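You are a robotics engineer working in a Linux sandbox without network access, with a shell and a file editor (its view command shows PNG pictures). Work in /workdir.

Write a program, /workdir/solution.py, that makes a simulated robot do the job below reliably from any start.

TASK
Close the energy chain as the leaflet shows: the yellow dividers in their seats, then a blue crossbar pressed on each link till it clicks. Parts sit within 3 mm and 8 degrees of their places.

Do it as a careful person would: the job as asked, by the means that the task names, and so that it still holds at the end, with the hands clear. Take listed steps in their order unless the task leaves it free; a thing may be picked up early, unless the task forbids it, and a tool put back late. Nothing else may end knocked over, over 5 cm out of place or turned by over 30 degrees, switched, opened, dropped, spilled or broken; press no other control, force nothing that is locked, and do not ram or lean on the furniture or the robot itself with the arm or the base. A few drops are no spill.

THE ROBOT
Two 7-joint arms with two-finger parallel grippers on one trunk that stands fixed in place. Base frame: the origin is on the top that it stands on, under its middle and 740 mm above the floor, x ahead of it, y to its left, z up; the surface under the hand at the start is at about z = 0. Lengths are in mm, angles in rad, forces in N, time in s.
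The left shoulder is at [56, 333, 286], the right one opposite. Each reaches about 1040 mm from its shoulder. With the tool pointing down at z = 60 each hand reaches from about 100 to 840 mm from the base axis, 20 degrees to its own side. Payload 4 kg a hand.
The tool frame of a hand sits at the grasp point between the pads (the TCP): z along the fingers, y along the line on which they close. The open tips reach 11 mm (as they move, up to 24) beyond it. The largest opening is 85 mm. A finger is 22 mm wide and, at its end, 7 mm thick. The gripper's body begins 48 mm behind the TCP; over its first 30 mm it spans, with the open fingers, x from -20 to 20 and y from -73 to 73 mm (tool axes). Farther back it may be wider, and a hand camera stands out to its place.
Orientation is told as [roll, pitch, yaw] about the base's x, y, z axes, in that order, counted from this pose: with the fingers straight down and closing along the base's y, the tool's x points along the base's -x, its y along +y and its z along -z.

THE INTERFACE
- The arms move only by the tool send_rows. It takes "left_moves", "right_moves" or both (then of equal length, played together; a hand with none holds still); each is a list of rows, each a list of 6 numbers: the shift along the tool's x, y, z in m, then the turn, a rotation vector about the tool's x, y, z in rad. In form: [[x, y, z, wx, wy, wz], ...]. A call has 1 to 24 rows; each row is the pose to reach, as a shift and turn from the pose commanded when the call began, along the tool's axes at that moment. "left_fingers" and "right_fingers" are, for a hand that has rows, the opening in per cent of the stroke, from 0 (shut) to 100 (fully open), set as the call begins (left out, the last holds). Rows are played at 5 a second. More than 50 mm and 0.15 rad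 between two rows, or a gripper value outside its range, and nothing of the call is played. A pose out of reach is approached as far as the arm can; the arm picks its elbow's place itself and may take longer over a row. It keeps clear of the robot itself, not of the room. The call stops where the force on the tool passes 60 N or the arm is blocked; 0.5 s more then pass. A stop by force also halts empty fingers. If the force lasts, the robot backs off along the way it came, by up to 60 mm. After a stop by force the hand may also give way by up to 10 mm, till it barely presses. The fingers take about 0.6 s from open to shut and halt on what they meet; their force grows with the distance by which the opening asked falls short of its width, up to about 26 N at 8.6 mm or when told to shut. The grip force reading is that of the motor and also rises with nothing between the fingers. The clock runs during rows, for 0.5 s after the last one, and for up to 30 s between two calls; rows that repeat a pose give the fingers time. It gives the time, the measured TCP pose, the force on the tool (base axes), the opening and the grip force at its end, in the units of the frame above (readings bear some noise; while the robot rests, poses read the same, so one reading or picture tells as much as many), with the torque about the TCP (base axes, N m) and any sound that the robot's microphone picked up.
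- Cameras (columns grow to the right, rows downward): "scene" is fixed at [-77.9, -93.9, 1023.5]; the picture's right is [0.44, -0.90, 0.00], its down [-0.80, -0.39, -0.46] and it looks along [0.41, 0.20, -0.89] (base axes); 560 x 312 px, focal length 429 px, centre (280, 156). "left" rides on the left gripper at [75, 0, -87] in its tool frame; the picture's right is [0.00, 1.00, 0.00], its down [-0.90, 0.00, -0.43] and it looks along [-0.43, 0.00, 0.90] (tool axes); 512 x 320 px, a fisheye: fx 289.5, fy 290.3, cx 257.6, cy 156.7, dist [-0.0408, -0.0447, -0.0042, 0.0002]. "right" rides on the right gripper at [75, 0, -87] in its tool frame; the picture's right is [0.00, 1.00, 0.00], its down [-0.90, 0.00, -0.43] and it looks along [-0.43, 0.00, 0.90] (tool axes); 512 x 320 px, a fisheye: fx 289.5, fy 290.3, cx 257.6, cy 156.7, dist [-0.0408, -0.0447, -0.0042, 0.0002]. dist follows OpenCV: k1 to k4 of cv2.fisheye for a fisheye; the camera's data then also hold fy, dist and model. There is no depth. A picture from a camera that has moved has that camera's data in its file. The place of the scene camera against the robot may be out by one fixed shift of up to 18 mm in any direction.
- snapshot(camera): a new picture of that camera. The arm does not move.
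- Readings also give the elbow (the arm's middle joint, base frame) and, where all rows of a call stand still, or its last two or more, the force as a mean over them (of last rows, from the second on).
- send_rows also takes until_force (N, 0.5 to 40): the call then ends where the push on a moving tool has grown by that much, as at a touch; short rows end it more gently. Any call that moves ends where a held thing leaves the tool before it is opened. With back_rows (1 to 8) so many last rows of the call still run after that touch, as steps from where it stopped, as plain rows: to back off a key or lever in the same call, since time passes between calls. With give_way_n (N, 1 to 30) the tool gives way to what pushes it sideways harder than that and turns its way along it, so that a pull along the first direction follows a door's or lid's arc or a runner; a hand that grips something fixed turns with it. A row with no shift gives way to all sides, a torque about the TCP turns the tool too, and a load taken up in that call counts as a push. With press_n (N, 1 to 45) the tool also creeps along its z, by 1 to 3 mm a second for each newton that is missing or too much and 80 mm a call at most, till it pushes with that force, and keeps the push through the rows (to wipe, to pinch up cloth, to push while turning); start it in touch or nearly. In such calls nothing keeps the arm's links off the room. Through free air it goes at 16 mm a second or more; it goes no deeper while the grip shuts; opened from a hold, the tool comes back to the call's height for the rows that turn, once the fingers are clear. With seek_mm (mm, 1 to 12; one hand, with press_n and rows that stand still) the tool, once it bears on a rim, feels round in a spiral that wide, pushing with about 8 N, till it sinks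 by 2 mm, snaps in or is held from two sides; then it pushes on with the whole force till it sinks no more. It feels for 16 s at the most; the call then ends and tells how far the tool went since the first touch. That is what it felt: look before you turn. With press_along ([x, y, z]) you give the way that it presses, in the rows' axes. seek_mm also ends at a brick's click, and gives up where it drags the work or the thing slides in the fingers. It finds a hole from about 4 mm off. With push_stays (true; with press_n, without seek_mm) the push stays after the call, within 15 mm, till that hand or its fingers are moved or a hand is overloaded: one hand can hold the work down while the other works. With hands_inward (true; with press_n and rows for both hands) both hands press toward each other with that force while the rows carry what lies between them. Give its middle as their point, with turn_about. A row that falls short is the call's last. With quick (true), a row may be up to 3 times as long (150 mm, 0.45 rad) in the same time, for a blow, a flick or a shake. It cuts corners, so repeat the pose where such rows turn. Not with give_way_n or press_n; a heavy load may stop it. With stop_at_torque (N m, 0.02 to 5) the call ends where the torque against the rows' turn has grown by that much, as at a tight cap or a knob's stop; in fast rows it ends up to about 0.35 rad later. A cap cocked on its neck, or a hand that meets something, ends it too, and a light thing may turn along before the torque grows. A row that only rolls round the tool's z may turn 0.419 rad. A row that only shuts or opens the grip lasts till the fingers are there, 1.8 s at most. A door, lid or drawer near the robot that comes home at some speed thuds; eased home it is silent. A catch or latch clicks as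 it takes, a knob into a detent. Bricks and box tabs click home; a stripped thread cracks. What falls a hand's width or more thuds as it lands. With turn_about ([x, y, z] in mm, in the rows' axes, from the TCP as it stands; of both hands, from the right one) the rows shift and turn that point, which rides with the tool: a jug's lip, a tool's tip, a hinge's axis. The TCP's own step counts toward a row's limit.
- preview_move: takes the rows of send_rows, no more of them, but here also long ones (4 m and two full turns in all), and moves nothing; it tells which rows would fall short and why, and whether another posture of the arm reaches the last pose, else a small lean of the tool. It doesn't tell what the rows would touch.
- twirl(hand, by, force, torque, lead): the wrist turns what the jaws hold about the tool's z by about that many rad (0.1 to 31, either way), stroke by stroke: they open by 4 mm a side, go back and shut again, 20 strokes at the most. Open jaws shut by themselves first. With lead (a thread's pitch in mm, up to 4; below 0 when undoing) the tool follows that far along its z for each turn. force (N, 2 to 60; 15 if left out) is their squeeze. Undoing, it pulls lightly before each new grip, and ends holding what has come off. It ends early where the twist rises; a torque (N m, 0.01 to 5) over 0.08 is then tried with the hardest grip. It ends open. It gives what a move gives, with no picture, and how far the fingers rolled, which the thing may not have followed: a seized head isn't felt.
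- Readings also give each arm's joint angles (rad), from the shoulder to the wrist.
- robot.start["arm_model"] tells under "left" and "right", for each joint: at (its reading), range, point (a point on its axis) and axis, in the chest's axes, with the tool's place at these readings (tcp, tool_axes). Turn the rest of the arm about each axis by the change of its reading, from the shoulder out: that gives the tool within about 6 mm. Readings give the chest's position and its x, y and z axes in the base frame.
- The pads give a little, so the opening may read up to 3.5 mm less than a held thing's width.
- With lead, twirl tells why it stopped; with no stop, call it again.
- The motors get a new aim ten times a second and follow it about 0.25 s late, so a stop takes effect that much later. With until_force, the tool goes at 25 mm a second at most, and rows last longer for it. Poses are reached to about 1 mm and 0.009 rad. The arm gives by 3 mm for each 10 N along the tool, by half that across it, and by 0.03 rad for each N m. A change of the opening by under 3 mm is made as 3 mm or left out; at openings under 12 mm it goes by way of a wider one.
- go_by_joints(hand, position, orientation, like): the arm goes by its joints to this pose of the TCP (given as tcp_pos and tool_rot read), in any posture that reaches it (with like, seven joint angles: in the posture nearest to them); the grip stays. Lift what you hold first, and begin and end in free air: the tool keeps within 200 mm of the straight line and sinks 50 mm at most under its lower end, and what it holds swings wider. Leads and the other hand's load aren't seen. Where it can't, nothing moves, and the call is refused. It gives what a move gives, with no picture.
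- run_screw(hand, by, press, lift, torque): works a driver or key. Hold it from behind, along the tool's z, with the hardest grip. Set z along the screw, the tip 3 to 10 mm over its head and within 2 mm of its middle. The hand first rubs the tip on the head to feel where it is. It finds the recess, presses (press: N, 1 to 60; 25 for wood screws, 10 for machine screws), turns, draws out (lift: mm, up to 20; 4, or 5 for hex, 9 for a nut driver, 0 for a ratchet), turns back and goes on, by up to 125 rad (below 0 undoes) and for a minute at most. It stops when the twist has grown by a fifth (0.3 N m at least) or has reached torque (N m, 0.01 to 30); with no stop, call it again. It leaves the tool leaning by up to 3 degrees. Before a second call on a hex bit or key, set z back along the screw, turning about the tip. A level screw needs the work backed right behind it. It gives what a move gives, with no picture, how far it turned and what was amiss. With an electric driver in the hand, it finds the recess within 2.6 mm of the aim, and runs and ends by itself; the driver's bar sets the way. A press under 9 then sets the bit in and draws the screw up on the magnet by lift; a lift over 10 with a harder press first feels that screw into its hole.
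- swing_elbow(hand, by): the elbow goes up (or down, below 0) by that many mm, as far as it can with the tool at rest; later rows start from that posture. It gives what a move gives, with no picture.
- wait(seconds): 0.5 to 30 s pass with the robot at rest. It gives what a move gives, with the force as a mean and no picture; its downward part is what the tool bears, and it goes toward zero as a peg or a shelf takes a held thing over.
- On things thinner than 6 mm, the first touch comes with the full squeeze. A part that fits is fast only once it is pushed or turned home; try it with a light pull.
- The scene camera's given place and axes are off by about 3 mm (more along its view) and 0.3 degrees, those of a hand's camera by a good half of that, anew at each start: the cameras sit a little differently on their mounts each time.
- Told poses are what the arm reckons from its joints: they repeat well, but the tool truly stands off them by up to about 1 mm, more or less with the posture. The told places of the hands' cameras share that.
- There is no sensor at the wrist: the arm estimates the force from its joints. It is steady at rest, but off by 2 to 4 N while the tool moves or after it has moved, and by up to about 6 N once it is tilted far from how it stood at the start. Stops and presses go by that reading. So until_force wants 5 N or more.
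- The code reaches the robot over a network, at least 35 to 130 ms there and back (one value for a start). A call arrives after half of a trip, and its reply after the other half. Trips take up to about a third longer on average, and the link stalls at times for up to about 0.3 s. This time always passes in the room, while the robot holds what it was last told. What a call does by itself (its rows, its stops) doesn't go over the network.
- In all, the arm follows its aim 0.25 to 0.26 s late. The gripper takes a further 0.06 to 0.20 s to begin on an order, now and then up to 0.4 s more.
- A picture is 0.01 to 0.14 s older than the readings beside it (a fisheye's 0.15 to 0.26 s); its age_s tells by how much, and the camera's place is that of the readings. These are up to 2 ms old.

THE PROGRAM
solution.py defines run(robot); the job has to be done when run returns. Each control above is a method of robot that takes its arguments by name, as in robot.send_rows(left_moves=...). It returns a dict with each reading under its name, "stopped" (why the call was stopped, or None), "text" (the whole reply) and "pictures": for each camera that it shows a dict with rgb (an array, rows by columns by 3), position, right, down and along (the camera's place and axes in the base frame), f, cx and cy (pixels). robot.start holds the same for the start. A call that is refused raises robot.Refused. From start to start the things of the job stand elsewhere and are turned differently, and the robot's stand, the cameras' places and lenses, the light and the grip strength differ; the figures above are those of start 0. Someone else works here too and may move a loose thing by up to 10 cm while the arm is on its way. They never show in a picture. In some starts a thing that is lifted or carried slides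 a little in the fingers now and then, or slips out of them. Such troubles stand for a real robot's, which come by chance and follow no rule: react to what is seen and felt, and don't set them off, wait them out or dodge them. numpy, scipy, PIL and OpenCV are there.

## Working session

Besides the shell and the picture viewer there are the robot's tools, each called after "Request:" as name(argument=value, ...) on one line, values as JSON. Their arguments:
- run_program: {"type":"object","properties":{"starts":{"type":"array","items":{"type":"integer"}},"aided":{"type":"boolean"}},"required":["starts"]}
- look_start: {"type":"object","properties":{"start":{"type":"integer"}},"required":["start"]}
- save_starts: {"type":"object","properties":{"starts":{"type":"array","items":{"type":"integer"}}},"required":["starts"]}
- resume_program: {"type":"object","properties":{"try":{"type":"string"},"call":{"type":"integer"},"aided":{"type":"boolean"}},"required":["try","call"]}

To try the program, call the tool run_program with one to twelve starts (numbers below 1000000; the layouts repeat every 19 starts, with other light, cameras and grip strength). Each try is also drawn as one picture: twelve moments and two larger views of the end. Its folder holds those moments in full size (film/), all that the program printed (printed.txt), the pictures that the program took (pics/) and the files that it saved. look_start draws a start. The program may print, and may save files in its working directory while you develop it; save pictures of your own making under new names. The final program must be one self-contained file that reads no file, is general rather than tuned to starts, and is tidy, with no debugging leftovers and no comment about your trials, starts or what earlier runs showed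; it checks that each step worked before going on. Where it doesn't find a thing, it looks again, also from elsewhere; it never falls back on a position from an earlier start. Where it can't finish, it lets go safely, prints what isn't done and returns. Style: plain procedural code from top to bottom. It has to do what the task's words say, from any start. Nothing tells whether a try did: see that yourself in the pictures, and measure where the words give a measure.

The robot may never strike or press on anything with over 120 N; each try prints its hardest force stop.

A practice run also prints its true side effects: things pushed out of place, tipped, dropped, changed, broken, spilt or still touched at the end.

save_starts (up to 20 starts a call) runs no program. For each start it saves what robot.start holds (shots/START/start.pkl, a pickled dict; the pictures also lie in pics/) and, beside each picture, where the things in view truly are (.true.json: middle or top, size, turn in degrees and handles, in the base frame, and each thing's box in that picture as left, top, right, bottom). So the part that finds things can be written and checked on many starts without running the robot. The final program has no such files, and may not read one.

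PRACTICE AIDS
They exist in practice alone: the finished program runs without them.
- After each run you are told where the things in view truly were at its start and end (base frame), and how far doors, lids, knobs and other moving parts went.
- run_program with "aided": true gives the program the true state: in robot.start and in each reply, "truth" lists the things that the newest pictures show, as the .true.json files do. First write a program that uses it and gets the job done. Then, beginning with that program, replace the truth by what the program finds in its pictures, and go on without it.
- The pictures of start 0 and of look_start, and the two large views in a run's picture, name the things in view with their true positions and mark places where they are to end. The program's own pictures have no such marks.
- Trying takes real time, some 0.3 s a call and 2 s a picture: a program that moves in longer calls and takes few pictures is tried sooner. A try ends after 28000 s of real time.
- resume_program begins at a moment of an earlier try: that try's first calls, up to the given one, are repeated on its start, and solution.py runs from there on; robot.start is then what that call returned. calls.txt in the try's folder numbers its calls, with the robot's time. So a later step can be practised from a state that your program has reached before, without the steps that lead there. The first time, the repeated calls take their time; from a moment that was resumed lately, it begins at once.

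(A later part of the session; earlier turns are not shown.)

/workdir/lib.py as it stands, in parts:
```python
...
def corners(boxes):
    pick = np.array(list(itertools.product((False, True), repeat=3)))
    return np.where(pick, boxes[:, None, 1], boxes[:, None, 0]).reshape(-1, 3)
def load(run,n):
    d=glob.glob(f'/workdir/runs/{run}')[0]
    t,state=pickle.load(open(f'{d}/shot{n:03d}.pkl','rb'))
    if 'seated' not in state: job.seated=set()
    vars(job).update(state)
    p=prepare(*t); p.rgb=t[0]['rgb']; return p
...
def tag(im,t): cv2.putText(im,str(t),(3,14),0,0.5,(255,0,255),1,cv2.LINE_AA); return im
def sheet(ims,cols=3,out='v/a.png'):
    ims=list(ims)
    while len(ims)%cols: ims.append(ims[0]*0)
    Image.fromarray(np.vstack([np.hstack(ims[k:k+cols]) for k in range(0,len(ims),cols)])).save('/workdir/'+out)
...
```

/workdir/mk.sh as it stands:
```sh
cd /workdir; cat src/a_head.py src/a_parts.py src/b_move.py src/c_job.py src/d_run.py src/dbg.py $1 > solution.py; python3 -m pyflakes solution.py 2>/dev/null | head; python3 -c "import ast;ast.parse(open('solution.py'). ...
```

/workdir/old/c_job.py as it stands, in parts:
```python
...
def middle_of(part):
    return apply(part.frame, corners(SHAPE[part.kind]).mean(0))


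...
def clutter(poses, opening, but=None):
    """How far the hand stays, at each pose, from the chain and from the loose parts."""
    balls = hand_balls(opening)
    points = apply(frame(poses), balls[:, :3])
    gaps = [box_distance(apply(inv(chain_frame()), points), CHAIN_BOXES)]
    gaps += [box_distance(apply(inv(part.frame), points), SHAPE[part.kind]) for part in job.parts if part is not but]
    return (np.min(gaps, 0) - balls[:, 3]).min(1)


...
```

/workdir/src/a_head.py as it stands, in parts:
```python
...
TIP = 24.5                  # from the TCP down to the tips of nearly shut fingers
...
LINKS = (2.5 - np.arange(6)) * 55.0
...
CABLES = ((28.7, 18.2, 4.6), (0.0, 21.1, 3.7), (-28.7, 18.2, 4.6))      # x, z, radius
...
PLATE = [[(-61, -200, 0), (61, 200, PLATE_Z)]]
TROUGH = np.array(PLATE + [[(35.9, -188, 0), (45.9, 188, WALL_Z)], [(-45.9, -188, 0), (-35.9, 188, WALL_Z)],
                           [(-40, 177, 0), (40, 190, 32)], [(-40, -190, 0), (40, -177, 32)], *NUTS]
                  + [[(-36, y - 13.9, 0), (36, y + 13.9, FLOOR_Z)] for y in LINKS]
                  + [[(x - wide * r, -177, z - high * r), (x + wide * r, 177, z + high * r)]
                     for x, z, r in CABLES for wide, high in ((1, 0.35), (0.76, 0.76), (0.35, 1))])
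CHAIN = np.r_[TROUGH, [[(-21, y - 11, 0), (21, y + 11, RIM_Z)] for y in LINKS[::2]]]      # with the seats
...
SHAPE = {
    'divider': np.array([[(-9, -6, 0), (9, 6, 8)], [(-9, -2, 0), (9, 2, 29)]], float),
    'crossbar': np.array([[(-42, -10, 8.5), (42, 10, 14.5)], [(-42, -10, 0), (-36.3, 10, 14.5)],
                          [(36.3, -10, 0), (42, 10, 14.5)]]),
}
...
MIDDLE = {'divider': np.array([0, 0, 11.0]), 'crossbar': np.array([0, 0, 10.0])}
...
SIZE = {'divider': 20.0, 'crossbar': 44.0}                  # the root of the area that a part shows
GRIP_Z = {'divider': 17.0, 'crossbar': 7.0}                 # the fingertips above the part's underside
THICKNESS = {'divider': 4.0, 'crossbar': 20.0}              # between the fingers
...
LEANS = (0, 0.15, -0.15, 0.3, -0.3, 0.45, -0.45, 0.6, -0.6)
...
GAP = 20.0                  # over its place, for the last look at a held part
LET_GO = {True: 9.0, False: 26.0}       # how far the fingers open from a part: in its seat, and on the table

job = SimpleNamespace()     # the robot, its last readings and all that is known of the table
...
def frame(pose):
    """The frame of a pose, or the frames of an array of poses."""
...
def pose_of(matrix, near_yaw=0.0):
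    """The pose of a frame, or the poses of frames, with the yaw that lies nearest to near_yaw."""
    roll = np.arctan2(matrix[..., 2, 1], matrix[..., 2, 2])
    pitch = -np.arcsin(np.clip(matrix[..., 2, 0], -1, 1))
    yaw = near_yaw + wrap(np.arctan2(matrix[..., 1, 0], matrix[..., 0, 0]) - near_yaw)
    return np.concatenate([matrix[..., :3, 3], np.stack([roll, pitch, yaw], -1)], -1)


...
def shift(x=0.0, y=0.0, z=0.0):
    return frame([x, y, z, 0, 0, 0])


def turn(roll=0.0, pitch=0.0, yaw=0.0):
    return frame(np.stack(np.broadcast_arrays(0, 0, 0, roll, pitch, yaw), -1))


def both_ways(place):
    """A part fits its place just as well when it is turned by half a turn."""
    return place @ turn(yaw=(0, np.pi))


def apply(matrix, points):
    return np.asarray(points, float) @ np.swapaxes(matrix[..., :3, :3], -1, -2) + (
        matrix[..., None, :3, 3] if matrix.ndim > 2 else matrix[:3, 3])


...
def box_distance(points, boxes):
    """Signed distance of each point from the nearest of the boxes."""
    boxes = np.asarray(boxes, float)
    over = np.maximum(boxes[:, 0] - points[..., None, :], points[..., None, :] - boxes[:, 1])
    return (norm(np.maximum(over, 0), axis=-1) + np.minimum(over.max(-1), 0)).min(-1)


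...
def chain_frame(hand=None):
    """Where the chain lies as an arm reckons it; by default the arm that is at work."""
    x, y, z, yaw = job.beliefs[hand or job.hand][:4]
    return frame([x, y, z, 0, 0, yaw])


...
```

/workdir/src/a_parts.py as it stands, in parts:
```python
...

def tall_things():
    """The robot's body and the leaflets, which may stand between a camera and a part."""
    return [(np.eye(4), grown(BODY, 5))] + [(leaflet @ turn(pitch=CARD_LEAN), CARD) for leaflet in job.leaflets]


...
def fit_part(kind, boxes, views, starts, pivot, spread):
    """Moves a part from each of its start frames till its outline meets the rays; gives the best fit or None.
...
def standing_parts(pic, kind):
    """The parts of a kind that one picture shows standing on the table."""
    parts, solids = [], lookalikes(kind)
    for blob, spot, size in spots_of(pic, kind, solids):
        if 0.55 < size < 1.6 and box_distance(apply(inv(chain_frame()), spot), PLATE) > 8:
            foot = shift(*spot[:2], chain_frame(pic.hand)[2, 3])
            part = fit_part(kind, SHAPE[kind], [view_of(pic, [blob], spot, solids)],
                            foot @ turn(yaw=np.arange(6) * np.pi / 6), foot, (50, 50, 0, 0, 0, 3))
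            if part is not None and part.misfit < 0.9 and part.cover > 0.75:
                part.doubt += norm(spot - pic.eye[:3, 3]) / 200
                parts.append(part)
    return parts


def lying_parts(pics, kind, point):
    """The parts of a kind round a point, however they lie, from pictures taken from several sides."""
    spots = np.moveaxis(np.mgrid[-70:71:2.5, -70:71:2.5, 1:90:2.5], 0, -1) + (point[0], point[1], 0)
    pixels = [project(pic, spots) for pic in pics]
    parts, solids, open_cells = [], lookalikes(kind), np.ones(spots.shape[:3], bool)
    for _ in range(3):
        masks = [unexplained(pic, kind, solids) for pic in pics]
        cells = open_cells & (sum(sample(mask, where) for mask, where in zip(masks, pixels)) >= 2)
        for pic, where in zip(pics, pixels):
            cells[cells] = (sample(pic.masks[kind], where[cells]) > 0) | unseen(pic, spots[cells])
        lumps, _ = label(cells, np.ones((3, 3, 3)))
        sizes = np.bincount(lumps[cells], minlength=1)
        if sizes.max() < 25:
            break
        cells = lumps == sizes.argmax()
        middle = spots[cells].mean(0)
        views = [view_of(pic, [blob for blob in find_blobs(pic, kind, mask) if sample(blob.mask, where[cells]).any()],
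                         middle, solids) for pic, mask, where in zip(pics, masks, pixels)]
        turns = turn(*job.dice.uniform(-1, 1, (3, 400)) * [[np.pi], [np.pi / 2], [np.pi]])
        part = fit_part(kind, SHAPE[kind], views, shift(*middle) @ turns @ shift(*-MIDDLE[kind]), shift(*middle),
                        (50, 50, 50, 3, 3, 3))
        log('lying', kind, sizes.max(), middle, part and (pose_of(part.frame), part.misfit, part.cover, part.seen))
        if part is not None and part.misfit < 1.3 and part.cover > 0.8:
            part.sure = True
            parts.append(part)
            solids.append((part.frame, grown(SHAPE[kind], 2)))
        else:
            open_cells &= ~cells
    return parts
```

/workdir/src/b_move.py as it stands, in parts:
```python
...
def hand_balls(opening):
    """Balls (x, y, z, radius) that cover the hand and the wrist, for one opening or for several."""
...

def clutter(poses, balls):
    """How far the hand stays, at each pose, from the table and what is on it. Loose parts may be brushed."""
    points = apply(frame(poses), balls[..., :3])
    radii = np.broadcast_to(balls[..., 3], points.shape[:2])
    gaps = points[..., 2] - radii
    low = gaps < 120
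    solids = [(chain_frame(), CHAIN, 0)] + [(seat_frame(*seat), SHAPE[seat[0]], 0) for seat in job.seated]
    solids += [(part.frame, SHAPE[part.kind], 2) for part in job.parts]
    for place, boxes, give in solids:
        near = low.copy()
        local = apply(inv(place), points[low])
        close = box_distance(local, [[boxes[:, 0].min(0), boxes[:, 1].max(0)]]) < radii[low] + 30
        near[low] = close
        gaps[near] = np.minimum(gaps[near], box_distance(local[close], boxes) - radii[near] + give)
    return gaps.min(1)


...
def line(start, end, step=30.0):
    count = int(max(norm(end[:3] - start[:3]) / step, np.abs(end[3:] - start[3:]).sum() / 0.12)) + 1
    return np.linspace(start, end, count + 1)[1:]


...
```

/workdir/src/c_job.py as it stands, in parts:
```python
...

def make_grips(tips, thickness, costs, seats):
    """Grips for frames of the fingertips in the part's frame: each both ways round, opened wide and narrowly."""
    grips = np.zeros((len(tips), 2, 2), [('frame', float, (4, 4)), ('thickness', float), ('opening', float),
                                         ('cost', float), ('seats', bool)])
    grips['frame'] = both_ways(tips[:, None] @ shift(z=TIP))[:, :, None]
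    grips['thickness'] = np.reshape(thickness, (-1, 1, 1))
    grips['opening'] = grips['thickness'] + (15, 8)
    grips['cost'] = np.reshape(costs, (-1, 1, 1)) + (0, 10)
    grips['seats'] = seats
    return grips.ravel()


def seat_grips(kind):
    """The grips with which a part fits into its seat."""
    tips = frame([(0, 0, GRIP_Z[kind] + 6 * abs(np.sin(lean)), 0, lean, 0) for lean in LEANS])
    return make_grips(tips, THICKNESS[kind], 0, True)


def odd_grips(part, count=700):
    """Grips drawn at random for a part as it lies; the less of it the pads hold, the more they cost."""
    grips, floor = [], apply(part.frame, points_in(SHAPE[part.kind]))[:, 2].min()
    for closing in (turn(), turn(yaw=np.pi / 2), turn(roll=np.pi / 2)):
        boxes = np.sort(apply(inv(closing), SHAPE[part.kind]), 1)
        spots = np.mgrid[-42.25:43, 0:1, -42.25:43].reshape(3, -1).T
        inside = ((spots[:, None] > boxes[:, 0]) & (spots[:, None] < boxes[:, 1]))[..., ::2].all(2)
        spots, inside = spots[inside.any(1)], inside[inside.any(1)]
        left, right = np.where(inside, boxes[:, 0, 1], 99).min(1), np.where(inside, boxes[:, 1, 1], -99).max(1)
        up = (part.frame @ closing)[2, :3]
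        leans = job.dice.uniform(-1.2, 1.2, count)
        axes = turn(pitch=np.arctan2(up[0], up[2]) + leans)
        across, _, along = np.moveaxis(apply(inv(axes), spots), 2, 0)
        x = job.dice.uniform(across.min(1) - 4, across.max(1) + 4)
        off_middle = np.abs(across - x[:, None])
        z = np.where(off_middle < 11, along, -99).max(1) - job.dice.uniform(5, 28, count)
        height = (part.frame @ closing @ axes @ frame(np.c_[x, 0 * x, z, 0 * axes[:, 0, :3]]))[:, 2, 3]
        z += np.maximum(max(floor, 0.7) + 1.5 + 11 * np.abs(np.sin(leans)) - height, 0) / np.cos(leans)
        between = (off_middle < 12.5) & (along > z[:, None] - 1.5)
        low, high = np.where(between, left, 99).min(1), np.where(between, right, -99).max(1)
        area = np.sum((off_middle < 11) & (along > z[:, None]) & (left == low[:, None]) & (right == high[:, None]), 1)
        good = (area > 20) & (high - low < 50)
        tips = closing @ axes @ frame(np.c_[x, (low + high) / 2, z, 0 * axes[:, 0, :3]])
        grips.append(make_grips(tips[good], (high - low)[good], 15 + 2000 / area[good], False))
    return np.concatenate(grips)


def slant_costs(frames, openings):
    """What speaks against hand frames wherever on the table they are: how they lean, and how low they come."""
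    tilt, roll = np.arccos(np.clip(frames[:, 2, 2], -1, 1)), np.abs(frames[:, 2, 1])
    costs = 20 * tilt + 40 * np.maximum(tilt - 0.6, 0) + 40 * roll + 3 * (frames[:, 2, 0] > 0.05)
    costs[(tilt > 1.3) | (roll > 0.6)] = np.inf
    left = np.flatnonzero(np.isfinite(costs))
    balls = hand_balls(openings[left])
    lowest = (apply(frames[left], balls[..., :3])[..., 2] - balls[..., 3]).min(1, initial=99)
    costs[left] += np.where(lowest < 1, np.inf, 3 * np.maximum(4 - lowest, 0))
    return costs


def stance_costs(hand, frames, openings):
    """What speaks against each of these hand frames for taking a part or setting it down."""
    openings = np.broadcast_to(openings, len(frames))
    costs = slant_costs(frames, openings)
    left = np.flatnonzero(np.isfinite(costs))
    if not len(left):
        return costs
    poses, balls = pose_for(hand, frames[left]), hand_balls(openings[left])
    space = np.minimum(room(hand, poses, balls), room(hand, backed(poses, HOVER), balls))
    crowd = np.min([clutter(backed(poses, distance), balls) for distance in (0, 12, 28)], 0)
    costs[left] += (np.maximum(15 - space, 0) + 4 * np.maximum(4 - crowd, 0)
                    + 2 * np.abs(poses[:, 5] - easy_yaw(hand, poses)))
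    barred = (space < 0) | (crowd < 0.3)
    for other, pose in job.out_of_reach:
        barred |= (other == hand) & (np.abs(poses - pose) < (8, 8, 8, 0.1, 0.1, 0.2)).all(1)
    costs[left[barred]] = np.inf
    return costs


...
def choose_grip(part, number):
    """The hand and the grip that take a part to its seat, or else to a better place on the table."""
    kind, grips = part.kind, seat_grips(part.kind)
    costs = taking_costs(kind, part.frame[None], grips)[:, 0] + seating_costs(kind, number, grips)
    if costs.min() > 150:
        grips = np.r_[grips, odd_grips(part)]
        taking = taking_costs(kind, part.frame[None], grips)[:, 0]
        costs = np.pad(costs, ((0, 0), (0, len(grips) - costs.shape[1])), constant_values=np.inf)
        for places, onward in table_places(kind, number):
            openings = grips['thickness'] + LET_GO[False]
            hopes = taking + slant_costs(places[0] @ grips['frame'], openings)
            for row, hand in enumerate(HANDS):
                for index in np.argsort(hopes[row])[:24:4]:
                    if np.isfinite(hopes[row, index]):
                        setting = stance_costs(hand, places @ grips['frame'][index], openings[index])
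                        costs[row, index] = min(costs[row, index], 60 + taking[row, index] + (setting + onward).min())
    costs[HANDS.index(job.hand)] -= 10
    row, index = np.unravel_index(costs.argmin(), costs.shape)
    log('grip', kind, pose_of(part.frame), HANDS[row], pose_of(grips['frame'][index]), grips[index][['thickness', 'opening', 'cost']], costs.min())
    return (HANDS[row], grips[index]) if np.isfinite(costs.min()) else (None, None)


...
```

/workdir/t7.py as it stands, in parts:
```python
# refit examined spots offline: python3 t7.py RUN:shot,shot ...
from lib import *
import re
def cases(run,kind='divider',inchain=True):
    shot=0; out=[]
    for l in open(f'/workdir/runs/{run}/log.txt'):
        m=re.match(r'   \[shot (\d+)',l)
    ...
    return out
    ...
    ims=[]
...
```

View /workdir/v/a.png

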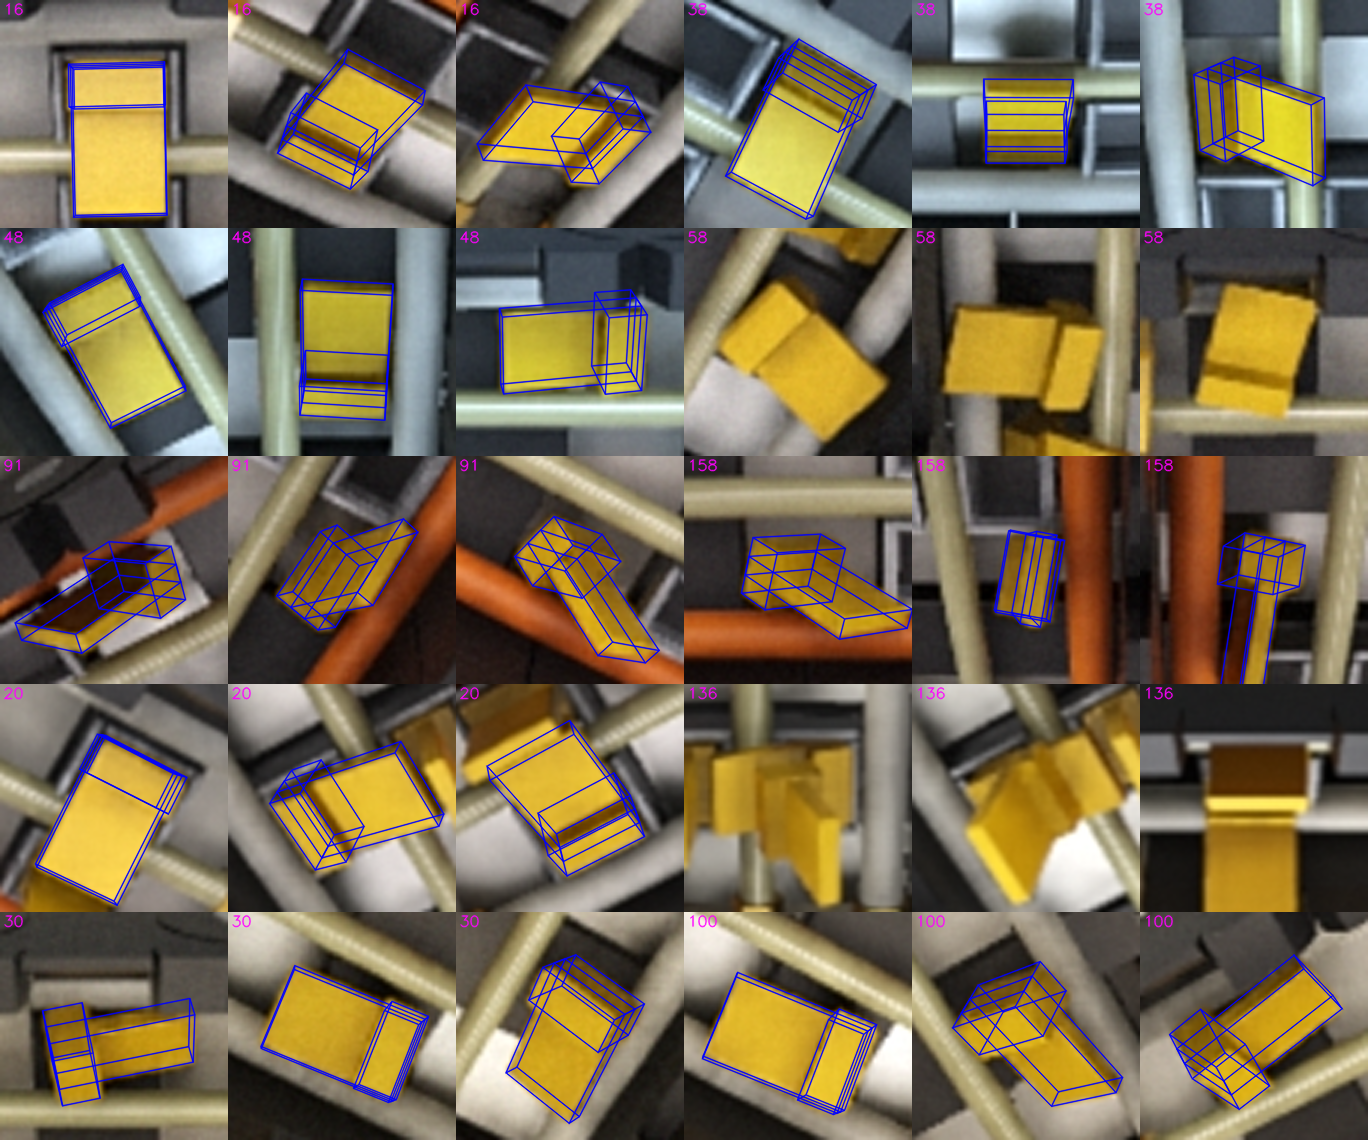

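```bash
cd /workdir && python3 - <<'E'
def sub(f,a,b):
    s=open(f).read(); assert s.count(a)==1,(f,a,s.count(a)); open(f,'w').write(s.replace(a,b))
f='src/a_parts.py'
sub(f,'''        turns = turn(*job.dice.uniform(-1, 1, (3, 400)) * [[np.pi], [np.pi / 2], [np.pi]])
        part = fit_part(kind, SHAPE[kind], views, shift(*middle) @ turns @ shift(*-MIDDLE[kind]), shift(*middle),
                        (50, 50, 50, 3, 3, 3))
''','''        turns = job.dice.uniform(-np.pi, np.pi, (700, 3)) * (1, 0.5, 1)
        starts = frame(np.c_[0.4 * middle + 0.6 * job.dice.choice(spots[cells], len(turns)), turns])
        part = fit_part(kind, SHAPE[kind], views, starts @ shift(*-MIDDLE[kind]), shift(*middle), (50, 50, 50, 3, 3, 3))
''')
sub(f,'part.misfit < 1.3 and part.cover > 0.8:','part.misfit < 0.9 + 0.5 * in_chain(middle) and part.cover > 0.8:')
sub(f,'''def tall_things():''','''def in_chain(point):
    return box_distance(apply(inv(chain_frame()), point) * (1, 1, 0), PLATE) < 8


def tall_things():''')
sub(f,'box_distance(apply(inv(chain_frame()), spot), PLATE) > 8','not in_chain(spot)')
E
python3 t7.py 012_start0:16,38,48,58 012_start1:91,158 013_start10:20,136 013_start11:30,100 | cut -c1-170
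cat > settle.py <<'E'
from lib import *
rng=np.random.default_rng(1)
def edges(boxes,step=1.2):
    P=[]
    for b in boxes:
        C=corners(b[None])
        for i in range(8):
            for k in (1,2,4):
                if not i&k: P.append(np.linspace(C[i],C[i|k],int(norm(C[i]-C[i|k])/step)+2))
    return np.vstack(P)
P=edges(SHAPE['divider'])-(0,0,9.5)
boxes=[b for b in TROUGH[:17]]
for y in LINKS[::2]:
    for x in (12.8,-12.8):
        for s in (-1,1):
            boxes.append([(x-7.6,y+s*10.2-.8,0),(x+7.6,y+s*10.2+.8,20.4)]); boxes.append([(x+s*7-.6,y-11,0),(x+s*7+.6,y+11,20.4)])
boxes=np.array(boxes)
def dist(Q,B):
    d=box_distance(Q,B)
    for x,z,r in CABLES: d=np.minimum(d,np.hypot(Q[...,0]-x,Q[...,2]-z)-r)
    return d
out=[]
for i in range(120):
    F=frame([rng.uniform(-26,26),rng.uniform(-150,150),60,0,0,0]); F[:3,:3]=Rotation.random(random_state=rng).as_matrix()
    B=boxes[(boxes[:,0,1]<F[1,3]+50)&(boxes[:,1,1]>F[1,3]-50)]
    if dist(apply(F,P),B).min()<0: continue
    while dist(apply(F,P),B).min()>0.3: F[2,3]-=0.3
    for it in range(rng.choice([40,80,200])):
        steps=rng.normal(size=(24,6))*np.r_[.5,.5,.3,.04,.04,.04]*rng.choice([.4,1.5]); steps[:,2]-=0.15
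        G=shift(*F[:3,3])@frame(steps)@shift(*-F[:3,3])@F
        e=G[:,2,3]+np.where(dist(apply(G,P),B).min(1)<-0.1,99,0)
        if e.min()<F[2,3]: F=G[e.argmin()]
    out.append(F@shift(z=-9.5))
pickle.dump(out,open('rests.pkl','wb')); print(len(out),np.percentile([apply(F,P+(0,0,9.5))[:,2].max() for F in out],[5,25,50,75,95]))
E
time python3 settle.py
```

```text
012_start0 16 lying divider 932 [300.42 242.6   16.56] (array([289.96, 243.03,  16.33,   1.2 ,   0.04,   1.57]), 0.43609899025449295, 1.0, 0.4444444444444444)
012_start0 38 lying divider 826 [300.38 157.11  15.42] (array([291.13, 157.7 ,   9.17,  -0.92,  -0.  ,  -1.57]), 0.4224925195038447, 1.0, 0.9206349206349206)
012_start0 48 lying divider 973 [296.53  93.01  13.28] (array([296.94, 106.9 ,  10.54,  -1.33,  -0.07,   3.11]), 0.3832046935081326, 1.0, 0.8928571428571429)
lying divider 718 [301.57 156.93  17.32] (array([314.4 , 156.71,  22.93,   1.87,  -0.2 ,  -1.69]), 0.8795436854754554, 0.9882352941176471, 0.6746031746031746)
012_start0 58 lying divider 2256 [295.48 174.15  15.94] (array([295.34, 195.16,  19.03,  -1.43,  -0.28,   3.13]), 1.9024771808821168, 0.9076305220883534, 0.98809523809523
lying divider 30 [299.3  146.43  57.33] (array([288.79, 146.76,  64.52,   1.62,  -1.25,   1.58]), 1.1558315686806193, 0.5850622406639004, 0.9563492063492064)
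012_start1 91 lying divider 430 [327.72  45.45  13.02] (array([324.29,  40.16,  10.85,   0.  ,   0.78,   1.33]), 1.0642624082390884, 0.8870967741935484, 0.984126984126984
012_start1 158 lying divider 335 [324.77  44.55  15.68] (array([324.04,  39.97,  11.28,   0.02,  -0.77,  -1.83]), 1.0856809471139917, 0.9325396825396826, 1.0)
013_start10 20 lying divider 1040 [300.61 243.11  17.87] (array([290.25, 242.34,  16.23,   1.17,   0.01,   1.58]), 0.2765284195350552, 1.0, 0.5396825396825397)
013_start10 136 lying divider 1045 [299.62 244.49  26.16] (array([305.98, 243.68,  21.49,   0.48,  -0.07,  -1.66]), 1.514703034248739, 0.947136563876652, 0.90079365079365
013_start11 30 lying divider 1090 [291.6  120.59  14.57] (array([294.86, 107.64,  22.02,   1.74,  -0.57,  -3.08]), 0.3847622379073031, 1.0, 0.9722222222222222)
013_start11 100 lying divider 1053 [294.52 119.48  15.36] (array([294.66, 107.45,  22.41,   1.71,  -0.59,  -3.07]), 0.5039591875946556, 1.0, 1.0)
117 [24.6  32.15 34.84 37.71 46.28]
real	2m41.964s
user	2m13.105s
sys	0m28.901s
```

```bash
cd /workdir && cat > t8.py <<'E'
from lib import *
src=open('src/c_job.py').read()
exec(src.replace('area > 20','area > 8').replace('crowd < 0.3','crowd < -0.2'))
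load('013_start11',30); job.seated=set(); job.parts=[]; job.out_of_reach=[]
R=pickle.load(open('rests.pkl','rb'))
res=[];t=time.time()
for F in R[:60]:
    part=SimpleNamespace(kind='divider',frame=chain_frame()@F)
    g=odd_grips(part,1500)
    c=stance_costs('right',part.frame@g['frame'],g['opening'])+g['cost']
    i=c.argmin(); ok=np.isfinite(c)
    res.append(int(2000/(g['cost'][ok]-15).min()) if ok.any() else 0)
print(sorted(res),(time.time()-t)/60)
E
python3 t8.py
```

```text
[0, 0, 0, 0, 0, 0, 0, 0, 0, 0, 0, 0, 0, 0, 0, 0, 0, 0, 0, 0, 0, 0, 0, 0, 0, 0, 0, 15, 19, 23, 24, 25, 31, 36, 39, 40, 41, 42, 44, 44, 46, 47, 48, 49, 55, 57, 57, 58, 72, 72, 76, 78, 89, 90, 90, 100, 109, 134, 149, 164] 3.8638513962427776
```

```bash
cd /workdir && python3 - <<'E'
def sub(f,a,b):
    s=open(f).read(); assert s.count(a)==1,(f,a,s.count(a)); open(f,'w').write(s.replace(a,b))
f='src/a_head.py'
sub(f,'''    boxes = np.asarray(boxes, float)
    over = np.maximum(boxes[:, 0] - points[..., None, :], points[..., None, :] - boxes[:, 1])
    return (norm(np.maximum(over, 0), axis=-1) + np.minimum(over.max(-1), 0)).min(-1)
''','''    coordinates, nearest = np.moveaxis(points, -1, 0).copy(), np.inf
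    for low, high in boxes:
        x, y, z = (np.abs(c - (a + b) / 2) - (b - a) / 2 for c, a, b in zip(coordinates, low, high))
        outside = np.sqrt(np.maximum(x, 0) ** 2 + np.maximum(y, 0) ** 2 + np.maximum(z, 0) ** 2)
        nearest = np.minimum(nearest, outside + np.minimum(np.maximum(np.maximum(x, y), z), 0))
    return nearest
''')
f='src/b_move.py'
sub(f,'def clutter(poses, balls):','def clutter(poses, balls, but=None):')
sub(f,'for part in job.parts]','for part in job.parts if part is not but]')
f='src/c_job.py'
s=open(f).read()
a=s.index('def make_grips'); b=s.index('def slant_costs')
s=s[:a]+'''def make_grips(tips, thickness, costs, seats):
    """Grips for frames of the fingertips in the part's frame: each both ways round, opened wide and narrowly."""
    grips = np.zeros((len(tips), 2, 2), [('frame', float, (4, 4)), ('thickness', float), ('opening', float),
                                         ('cost', float), ('seats', bool)])
    grips['frame'] = both_ways(tips[:, None] @ shift(z=TIP))[:, :, None]
    grips['thickness'] = np.reshape(thickness, (-1, 1, 1))
    grips['opening'] = grips['thickness'] + (15, NARROW)
    grips['cost'] = np.reshape(costs, (-1, 1, 1)) + (0, 10)
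    grips['seats'] = seats
    return grips.ravel()


def seat_grips(kind):
    """The grips with which a part fits into its seat."""
    tips = frame([(0, 0, GRIP_Z[kind] + 6 * abs(np.sin(lean)), 0, lean, 0) for lean in LEANS])
    return make_grips(tips, THICKNESS[kind], 0, True)


def face_pairs(kind, closing):
    """Pairs of points that lie opposite each other on a part, along the y of closing; and the area of each."""
    step = SIZE[kind] / 20
    boxes = np.sort(apply(inv(closing), SHAPE[kind]), 1)
    spots = np.mgrid[-42.25:43:step, 0:1, -42.25:43:step].reshape(3, -1).T
    inside = ((spots[:, None] > boxes[:, 0]) & (spots[:, None] < boxes[:, 1]))[..., ::2].all(2)
    pairs = np.array([spots, spots])
    pairs[..., 1] = np.where(inside, boxes[:, 0, 1], 99).min(1), np.where(inside, boxes[:, 1, 1], -99).max(1)
    return pairs[:, inside.any(1)], step ** 2


def odd_grips(part, closing, count=1500):
    """Grips drawn at random that close about along an axis of a part, each drawn back till the hand is clear.

    The less of the part the pads hold, and the more it has to turn to lie flat between them, the more they cost.
    """
    pairs, unit = face_pairs(part.kind, closing)
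    up = (part.frame @ closing)[2, :3]
    roll, yaw = job.dice.uniform(-0.6, 0.6, (2, count)) * job.dice.choice((0, 0.5, 1), count) * in_chain(middle_of(part))
    axes = turn(pitch=np.arctan2(up[0], up[2]) + job.dice.uniform(-1.2, 1.2, count)) @ turn(roll, 0, yaw)
    across, sideways, along = np.moveaxis(apply(inv(axes), pairs.reshape(-1, 3)).reshape(count, 2, -1, 3), 3, 0)
    x = job.dice.uniform(across.min((1, 2)) - 6, across.max((1, 2)) + 6)
    inward = 11 - np.abs(across - x[:, None, None])
    z = np.where(inward > 0, along, -99).max((1, 2)) - job.dice.uniform(5, 24, count)
    for _ in range(6):
        margin = np.minimum(inward, along - z[:, None, None])
        between = (margin > -1.5).any(1, keepdims=True)
        low, high = np.where(between, sideways, 99).min((1, 2)), np.where(between, sideways, -99).max((1, 2))
        tips = closing @ axes @ frame(np.c_[x, (low + high) / 2, z, np.zeros((count, 3))])
        poses = pose_of(part.frame @ tips @ shift(z=TIP))
        crowd = np.min([clutter(poses, hand_balls(high - low + more), part) for more in (-2, NARROW)], 0)
        z += 1.5 * np.maximum(1.2 - crowd, 0)
    outer = np.where(between, pairs[..., 1] * [[-1], [1]], -99)
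    area = unit * ((margin > 0) & (outer == outer.max(2, keepdims=True))).all(1).sum(1)
    good = (area > 5) & (high - low < 50) & (crowd > 0)
    return make_grips(tips[good], (high - low)[good], 15 + 2000 / area[good] + 150 * np.hypot(roll, yaw)[good], False)


'''+s[b:]
s=s.replace("grips = np.r_[grips, odd_grips(part)]","grips = np.concatenate([grips] + [odd_grips(part, closing) for closing in turn((0, 0, np.pi / 2), 0, (0, np.pi / 2, 0))])")
open(f,'w').write(s)
sub('src/a_head.py','''LET_GO = {''','''NARROW = 6.0                # how much wider than a part the fingers open where there is little room
LET_GO = {''')
E
cat > t8.py <<'E'
from lib import *
load('013_start11',30); job.seated=set(); job.parts=[]; job.out_of_reach=[]
R=pickle.load(open('rests.pkl','rb'))
res=[];t=time.time()
N=int(sys.argv[1])
for k,F in enumerate(R[:N]):
    part=SimpleNamespace(kind='divider',frame=chain_frame()@F); job.parts=[part]
    g=np.concatenate([odd_grips(part,c) for c in turn((0, 0, np.pi / 2), 0, (0, np.pi / 2, 0))])
    if not len(g): res.append((9999,k,0,0)); continue
    c=stance_costs('right',part.frame@g['frame'],g['opening'])+g['cost']
    i=c.argmin(); sk=np.arccos(np.abs(g['frame'][i][:3,1]).max())
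    res.append((int(min(c[i],9999)),k,int(2000/(g['cost'][i]-25-150*sk+1e-3)),round(sk,2)))
print(sorted(res),(time.time()-t)/N)
E
python3 t8.py 40
```

```text
Traceback (most recent call last):
  File "/workdir/t8.py", line 12, in <module>
    res.append((int(min(c[i],9999)),k,int(2000/(g['cost'][i]-25-150*sk+1e-3)),round(sk,2)))
                                      ~~~^^^^^^^^^^^^^^^^^^^^^^^^^^^^^^^^^^^^
ValueError: cannot convert float NaN to integer
```

```bash
cd /workdir && sed -i "s/sk=np.arccos(np.abs(g\['frame'\]\[i\]\[:3,1\]).max())/sk=np.arccos(min(1,np.abs(g['frame'][i][:3,1]).max()))/" t8.py && python3 t8.py 40
```

```text
[(40, 30, 669, 0.0), (47, 6, 196, 0.0), (48, 7, 151, 0.0), (48, 36, 144, 0.0), (51, 9, 130, 0.0), (73, 21, 61, 0.0), (81, 13, 46, 0.0), (84, 23, 45, 0.0), (86, 26, 64, 0.0), (88, 19, 38, 0.0), (90, 38, 53, 0.0), (91, 39, 42, 0.0), (102, 28, 41, 0.0), (105, 35, 38, 0.0), (108, 24, 28, 0.0), (109, 25, 111, 0.15), (112, 16, 58, 0.0), (113, 14, 100, 0.28), (116, 34, 32, 0.0), (135, 18, 24, 0.0), (140, 5, 31, 0.09), (146, 15, 25, 0.0), (152, 17, 23, 0.0), (166, 8, 21, 0.17), (170, 29, 27, 0.26), (192, 10, 15, 0.0), (225, 0, 25, 0.5), (281, 33, 8, 0.0), (326, 4, 7, 0.0), (359, 2, 6, 0.0), (9999, 1, 0, 0), (9999, 3, 33, 0.5), (9999, 11, 8, 0.0), (9999, 12, 0, 0), (9999, 20, 0, 0), (9999, 22, 0, 0), (9999, 27, 0, 0), (9999, 31, 8, 0.0), (9999, 32, 54, 0.0), (9999, 37, 0, 0)] 1.2082160055637359
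```

```bash
cd /workdir && cat > t9.py <<'E'
from lib import *
R=pickle.load(open('rests.pkl','rb'))
def draw(F,H=None,op=None,t=''):
    ims=[]; y0=apply(F,MIDDLE['divider'])[1]
    for ax in ((0,2),(1,2),(0,1)):
        im=np.full((200,260,3),255,np.uint8)
        def px(P):
            P=np.asarray(P,float)-(0,y0,0); return np.c_[130+P[:,ax[0]]*2.8,(190 if ax[1]==2 else 100)-P[:,ax[1]]*2.8]
        def box(C,c):
            q=px(C)
            for i in range(8):
                for k in (1,2,4):
                    if not i&k: cv2.line(im,tuple(q[i].astype(int).tolist()),tuple(q[i|k].astype(int).tolist()),c,1,cv2.LINE_AA)
        for b in CHAIN: box(corners(b[None]),(170,170,170))
        for b in SHAPE['divider']: box(apply(F,corners(b[None])),(220,120,0))
        if H is not None:
            for s in (1,-1): box(apply(H,corners(np.array([[(-11,s*op/2,-TIP),(11,s*(op/2+7),0)]]))),(0,0,255))
        ims.append(tag(im,t))
    return ims
if __name__=='__main__':
    sheet(sum([draw(R[int(k)],t=k) for k in sys.argv[1:]],[]),6)
E
python3 t9.py 1 3 11 12 20 22 27 31 32 37 2 4
```

```text
(no output)
```

View /workdir/v/a.png

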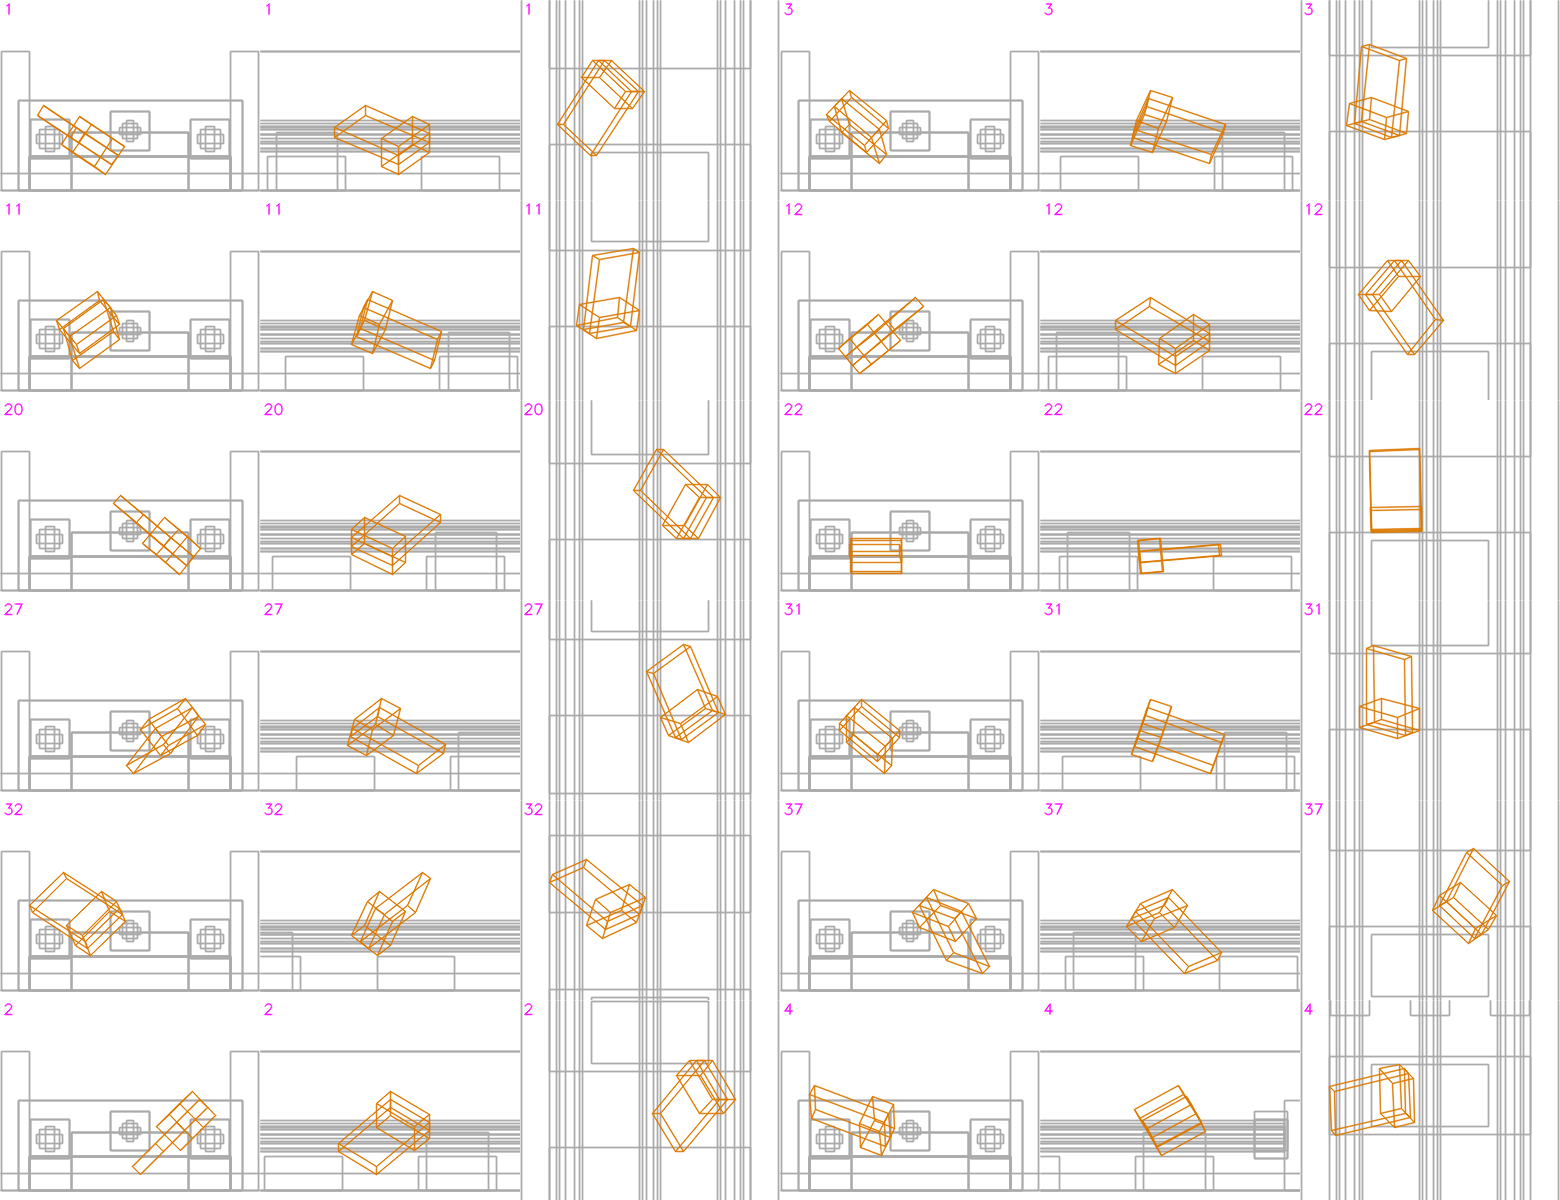

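```bash
cd /workdir && python3 - <<'E'
def sub(f,a,b):
    s=open(f).read(); assert s.count(a)==1,(f,a,s.count(a)); open(f,'w').write(s.replace(a,b))
f='src/c_job.py'
s=open(f).read()
a=s.index('def face_pairs'); b=s.index('def slant_costs')
s=s[:a]+'''def edge_points(kind):
    """Points close together along the edges of a part."""
    corners = np.array(list(itertools.product((0, 1), repeat=3)))
    edges = [(low + a * (high - low), low + b * (high - low)) for low, high in SHAPE[kind]
             for a, b in itertools.combinations(corners, 2) if np.sum(a != b) == 1]
    return np.vstack([np.linspace(a, b, int(40 * norm(b - a) / SIZE[kind]) + 2) for a, b in edges])


def pinch(part, tips):
    """Grips near these frames of the fingertips: each set round the part and drawn back till the hand is clear.

    A grip costs more the less deep the pads bite, the more the part slopes there and the more it would spin.
    """
    x, y, z = np.moveaxis(apply(inv(tips), edge_points(part.kind)).astype(np.float32), 2, 0)
    sides, back = np.array([-y, y]), np.zeros((len(tips), 1), np.float32)
    for _ in range(6):
        bite = np.minimum(11 - np.abs(x), z - back)
        outer = np.where(bite > -1, sides, -99).max(2)
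        centred = tips @ frame(np.c_[0 * back, (outer[1] - outer[0]) / 2, back, np.zeros((len(tips), 3))])
        poses, width = pose_of(part.frame @ centred @ shift(z=TIP)), outer.sum(0)
        crowd = np.min([clutter(poses, hand_balls(width + more), part) for more in (-2, NARROW)], 0)
        back += 1.5 * np.maximum(1.2 - crowd, 0)[:, None]
    costs = 15.0
    for depth, weight in ((1, 150), (2.5, 50), (4.5, 20)):
        slopes = (outer - np.where(bite > depth, sides, -99).max(2)) / (depth + 1)
        costs += weight * (np.minimum(slopes, 1) ** 2).sum(0)
    touching = (bite > -1) & (sides > outer[..., None] - 0.7)
    for along in (x, z):
        apart = np.where(touching, along, 99).min(2).max(0) - np.where(touching, along, -99).max(2).min(0)
        costs += 60 * np.clip(apart / width, 0, 1) ** 2
    good = (bite.max(1) > 2) & (width < 50) & (crowd > 0)
    return make_grips(centred[good], width[good], costs[good], False)


def odd_grips(part, count=2400):
    """Grips for a part as it lies, drawn at random: square to its faces, and in the chain any other way too."""
    closing = job.dice.choice(turn((0, 0, np.pi / 2), 0, (0, np.pi / 2, 0)), count)
    up = (part.frame @ closing)[:, 2]
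    axes = closing @ turn(pitch=np.arctan2(up[:, 0], up[:, 2]) + job.dice.uniform(-1.2, 1.2, count))
    if in_chain(middle_of(part)):
        axes[::2] = inv(part.frame * np.pad(np.ones((3, 3)), (0, 1)) + np.diag([0, 0, 0, 1])) @ turn(*job.dice.normal(0, (0.15, 0.4, 9), (count // 2, 3)).T)
    spots = job.dice.choice(edge_points(part.kind), count)
    axes[:, :3, 3] = spots
    grips = pinch(part, axes @ frame(job.dice.uniform((-13, 0, -14, 0, 0, 0), (13, 0, -4, 0, 0, 0), (count, 6))))
    for _ in range(3 * in_chain(middle_of(part)) * (len(grips) > 0)):
        best = grips[np.argsort(grips['cost'] + slant_costs(part.frame @ grips['frame'], grips['opening']))[:150]]
        changes = job.dice.normal((0, 0, -1.5, 0, 0, 0), (1.5, 0, 1, 0.07, 0.12, 0.12), (count // 3, 6))
        grips = np.r_[grips, pinch(part, job.dice.choice(best['frame'], len(changes)) @ shift(z=-TIP) @ frame(changes))]
    return grips


'''+s[b:]
s=s.replace("grips = np.concatenate([grips] + [odd_grips(part, closing) for closing in turn((0, 0, np.pi / 2), 0, (0, np.pi / 2, 0))])","grips = np.r_[grips, odd_grips(part)]")
open(f,'w').write(s)
E
cat > t8.py <<'E'
from t9 import *
load('013_start11',30); job.seated=set(); job.parts=[]; job.out_of_reach=[]
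res=[];t=time.time();ims={}
N=int(sys.argv[1])
for k,F in enumerate(R[:N]):
    part=SimpleNamespace(kind='divider',frame=chain_frame()@F); job.parts=[part]
    g=odd_grips(part)
    if not len(g): res.append((9999,k,0,0)); continue
    c=stance_costs('right',part.frame@g['frame'],g['opening'])+g['cost']
    i=c.argmin(); sk=np.arccos(min(1,np.abs(g['frame'][i][:3,1]).max()))
    res.append((int(min(c[i],9999)),k,int(g['cost'][i]),round(sk,2)))
    ims[k]=draw(F,F@g['frame'][i],g['opening'][i],f'{k} c{g["cost"][i]:.0f}')
print(sorted(res),(time.time()-t)/N)
sheet(sum([ims[k] for _,k,_,_ in sorted(res)[::-1] if k in ims][:12],[]),6)
E
python3 t8.py 40
```

```text
[(17, 6, 15, 0.0), (17, 36, 15, 0.01), (17, 39, 15, 0.43), (18, 23, 15, 0.0), (18, 30, 15, 0.0), (19, 7, 15, 0.11), (19, 16, 15, 0.43), (19, 21, 15, 0.06), (22, 14, 16, 0.66), (24, 5, 16, 0.76), (25, 9, 15, 0.04), (25, 19, 15, 0.0), (27, 28, 22, 0.19), (28, 13, 15, 0.43), (31, 24, 15, 0.01), (31, 32, 17, 0.66), (32, 26, 15, 0.02), (34, 15, 15, 0.13), (34, 29, 16, 0.28), (35, 25, 15, 0.37), (38, 38, 22, 0.31), (39, 34, 15, 0.05), (42, 37, 29, 0.77), (45, 3, 27, 0.35), (47, 18, 35, 0.05), (49, 17, 16, 0.07), (53, 35, 38, 0.2), (55, 31, 35, 0.4), (59, 20, 35, 0.46), (61, 0, 25, 0.37), (67, 2, 41, 0.6), (69, 12, 48, 0.52), (70, 10, 55, 0.02), (72, 11, 60, 0.45), (81, 27, 65, 0.49), (87, 8, 67, 0.07), (99, 4, 72, 0.38), (154, 33, 112, 0.18), (179, 1, 157, 0.56), (9999, 22, 0, 0)] 2.212583762407303
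```

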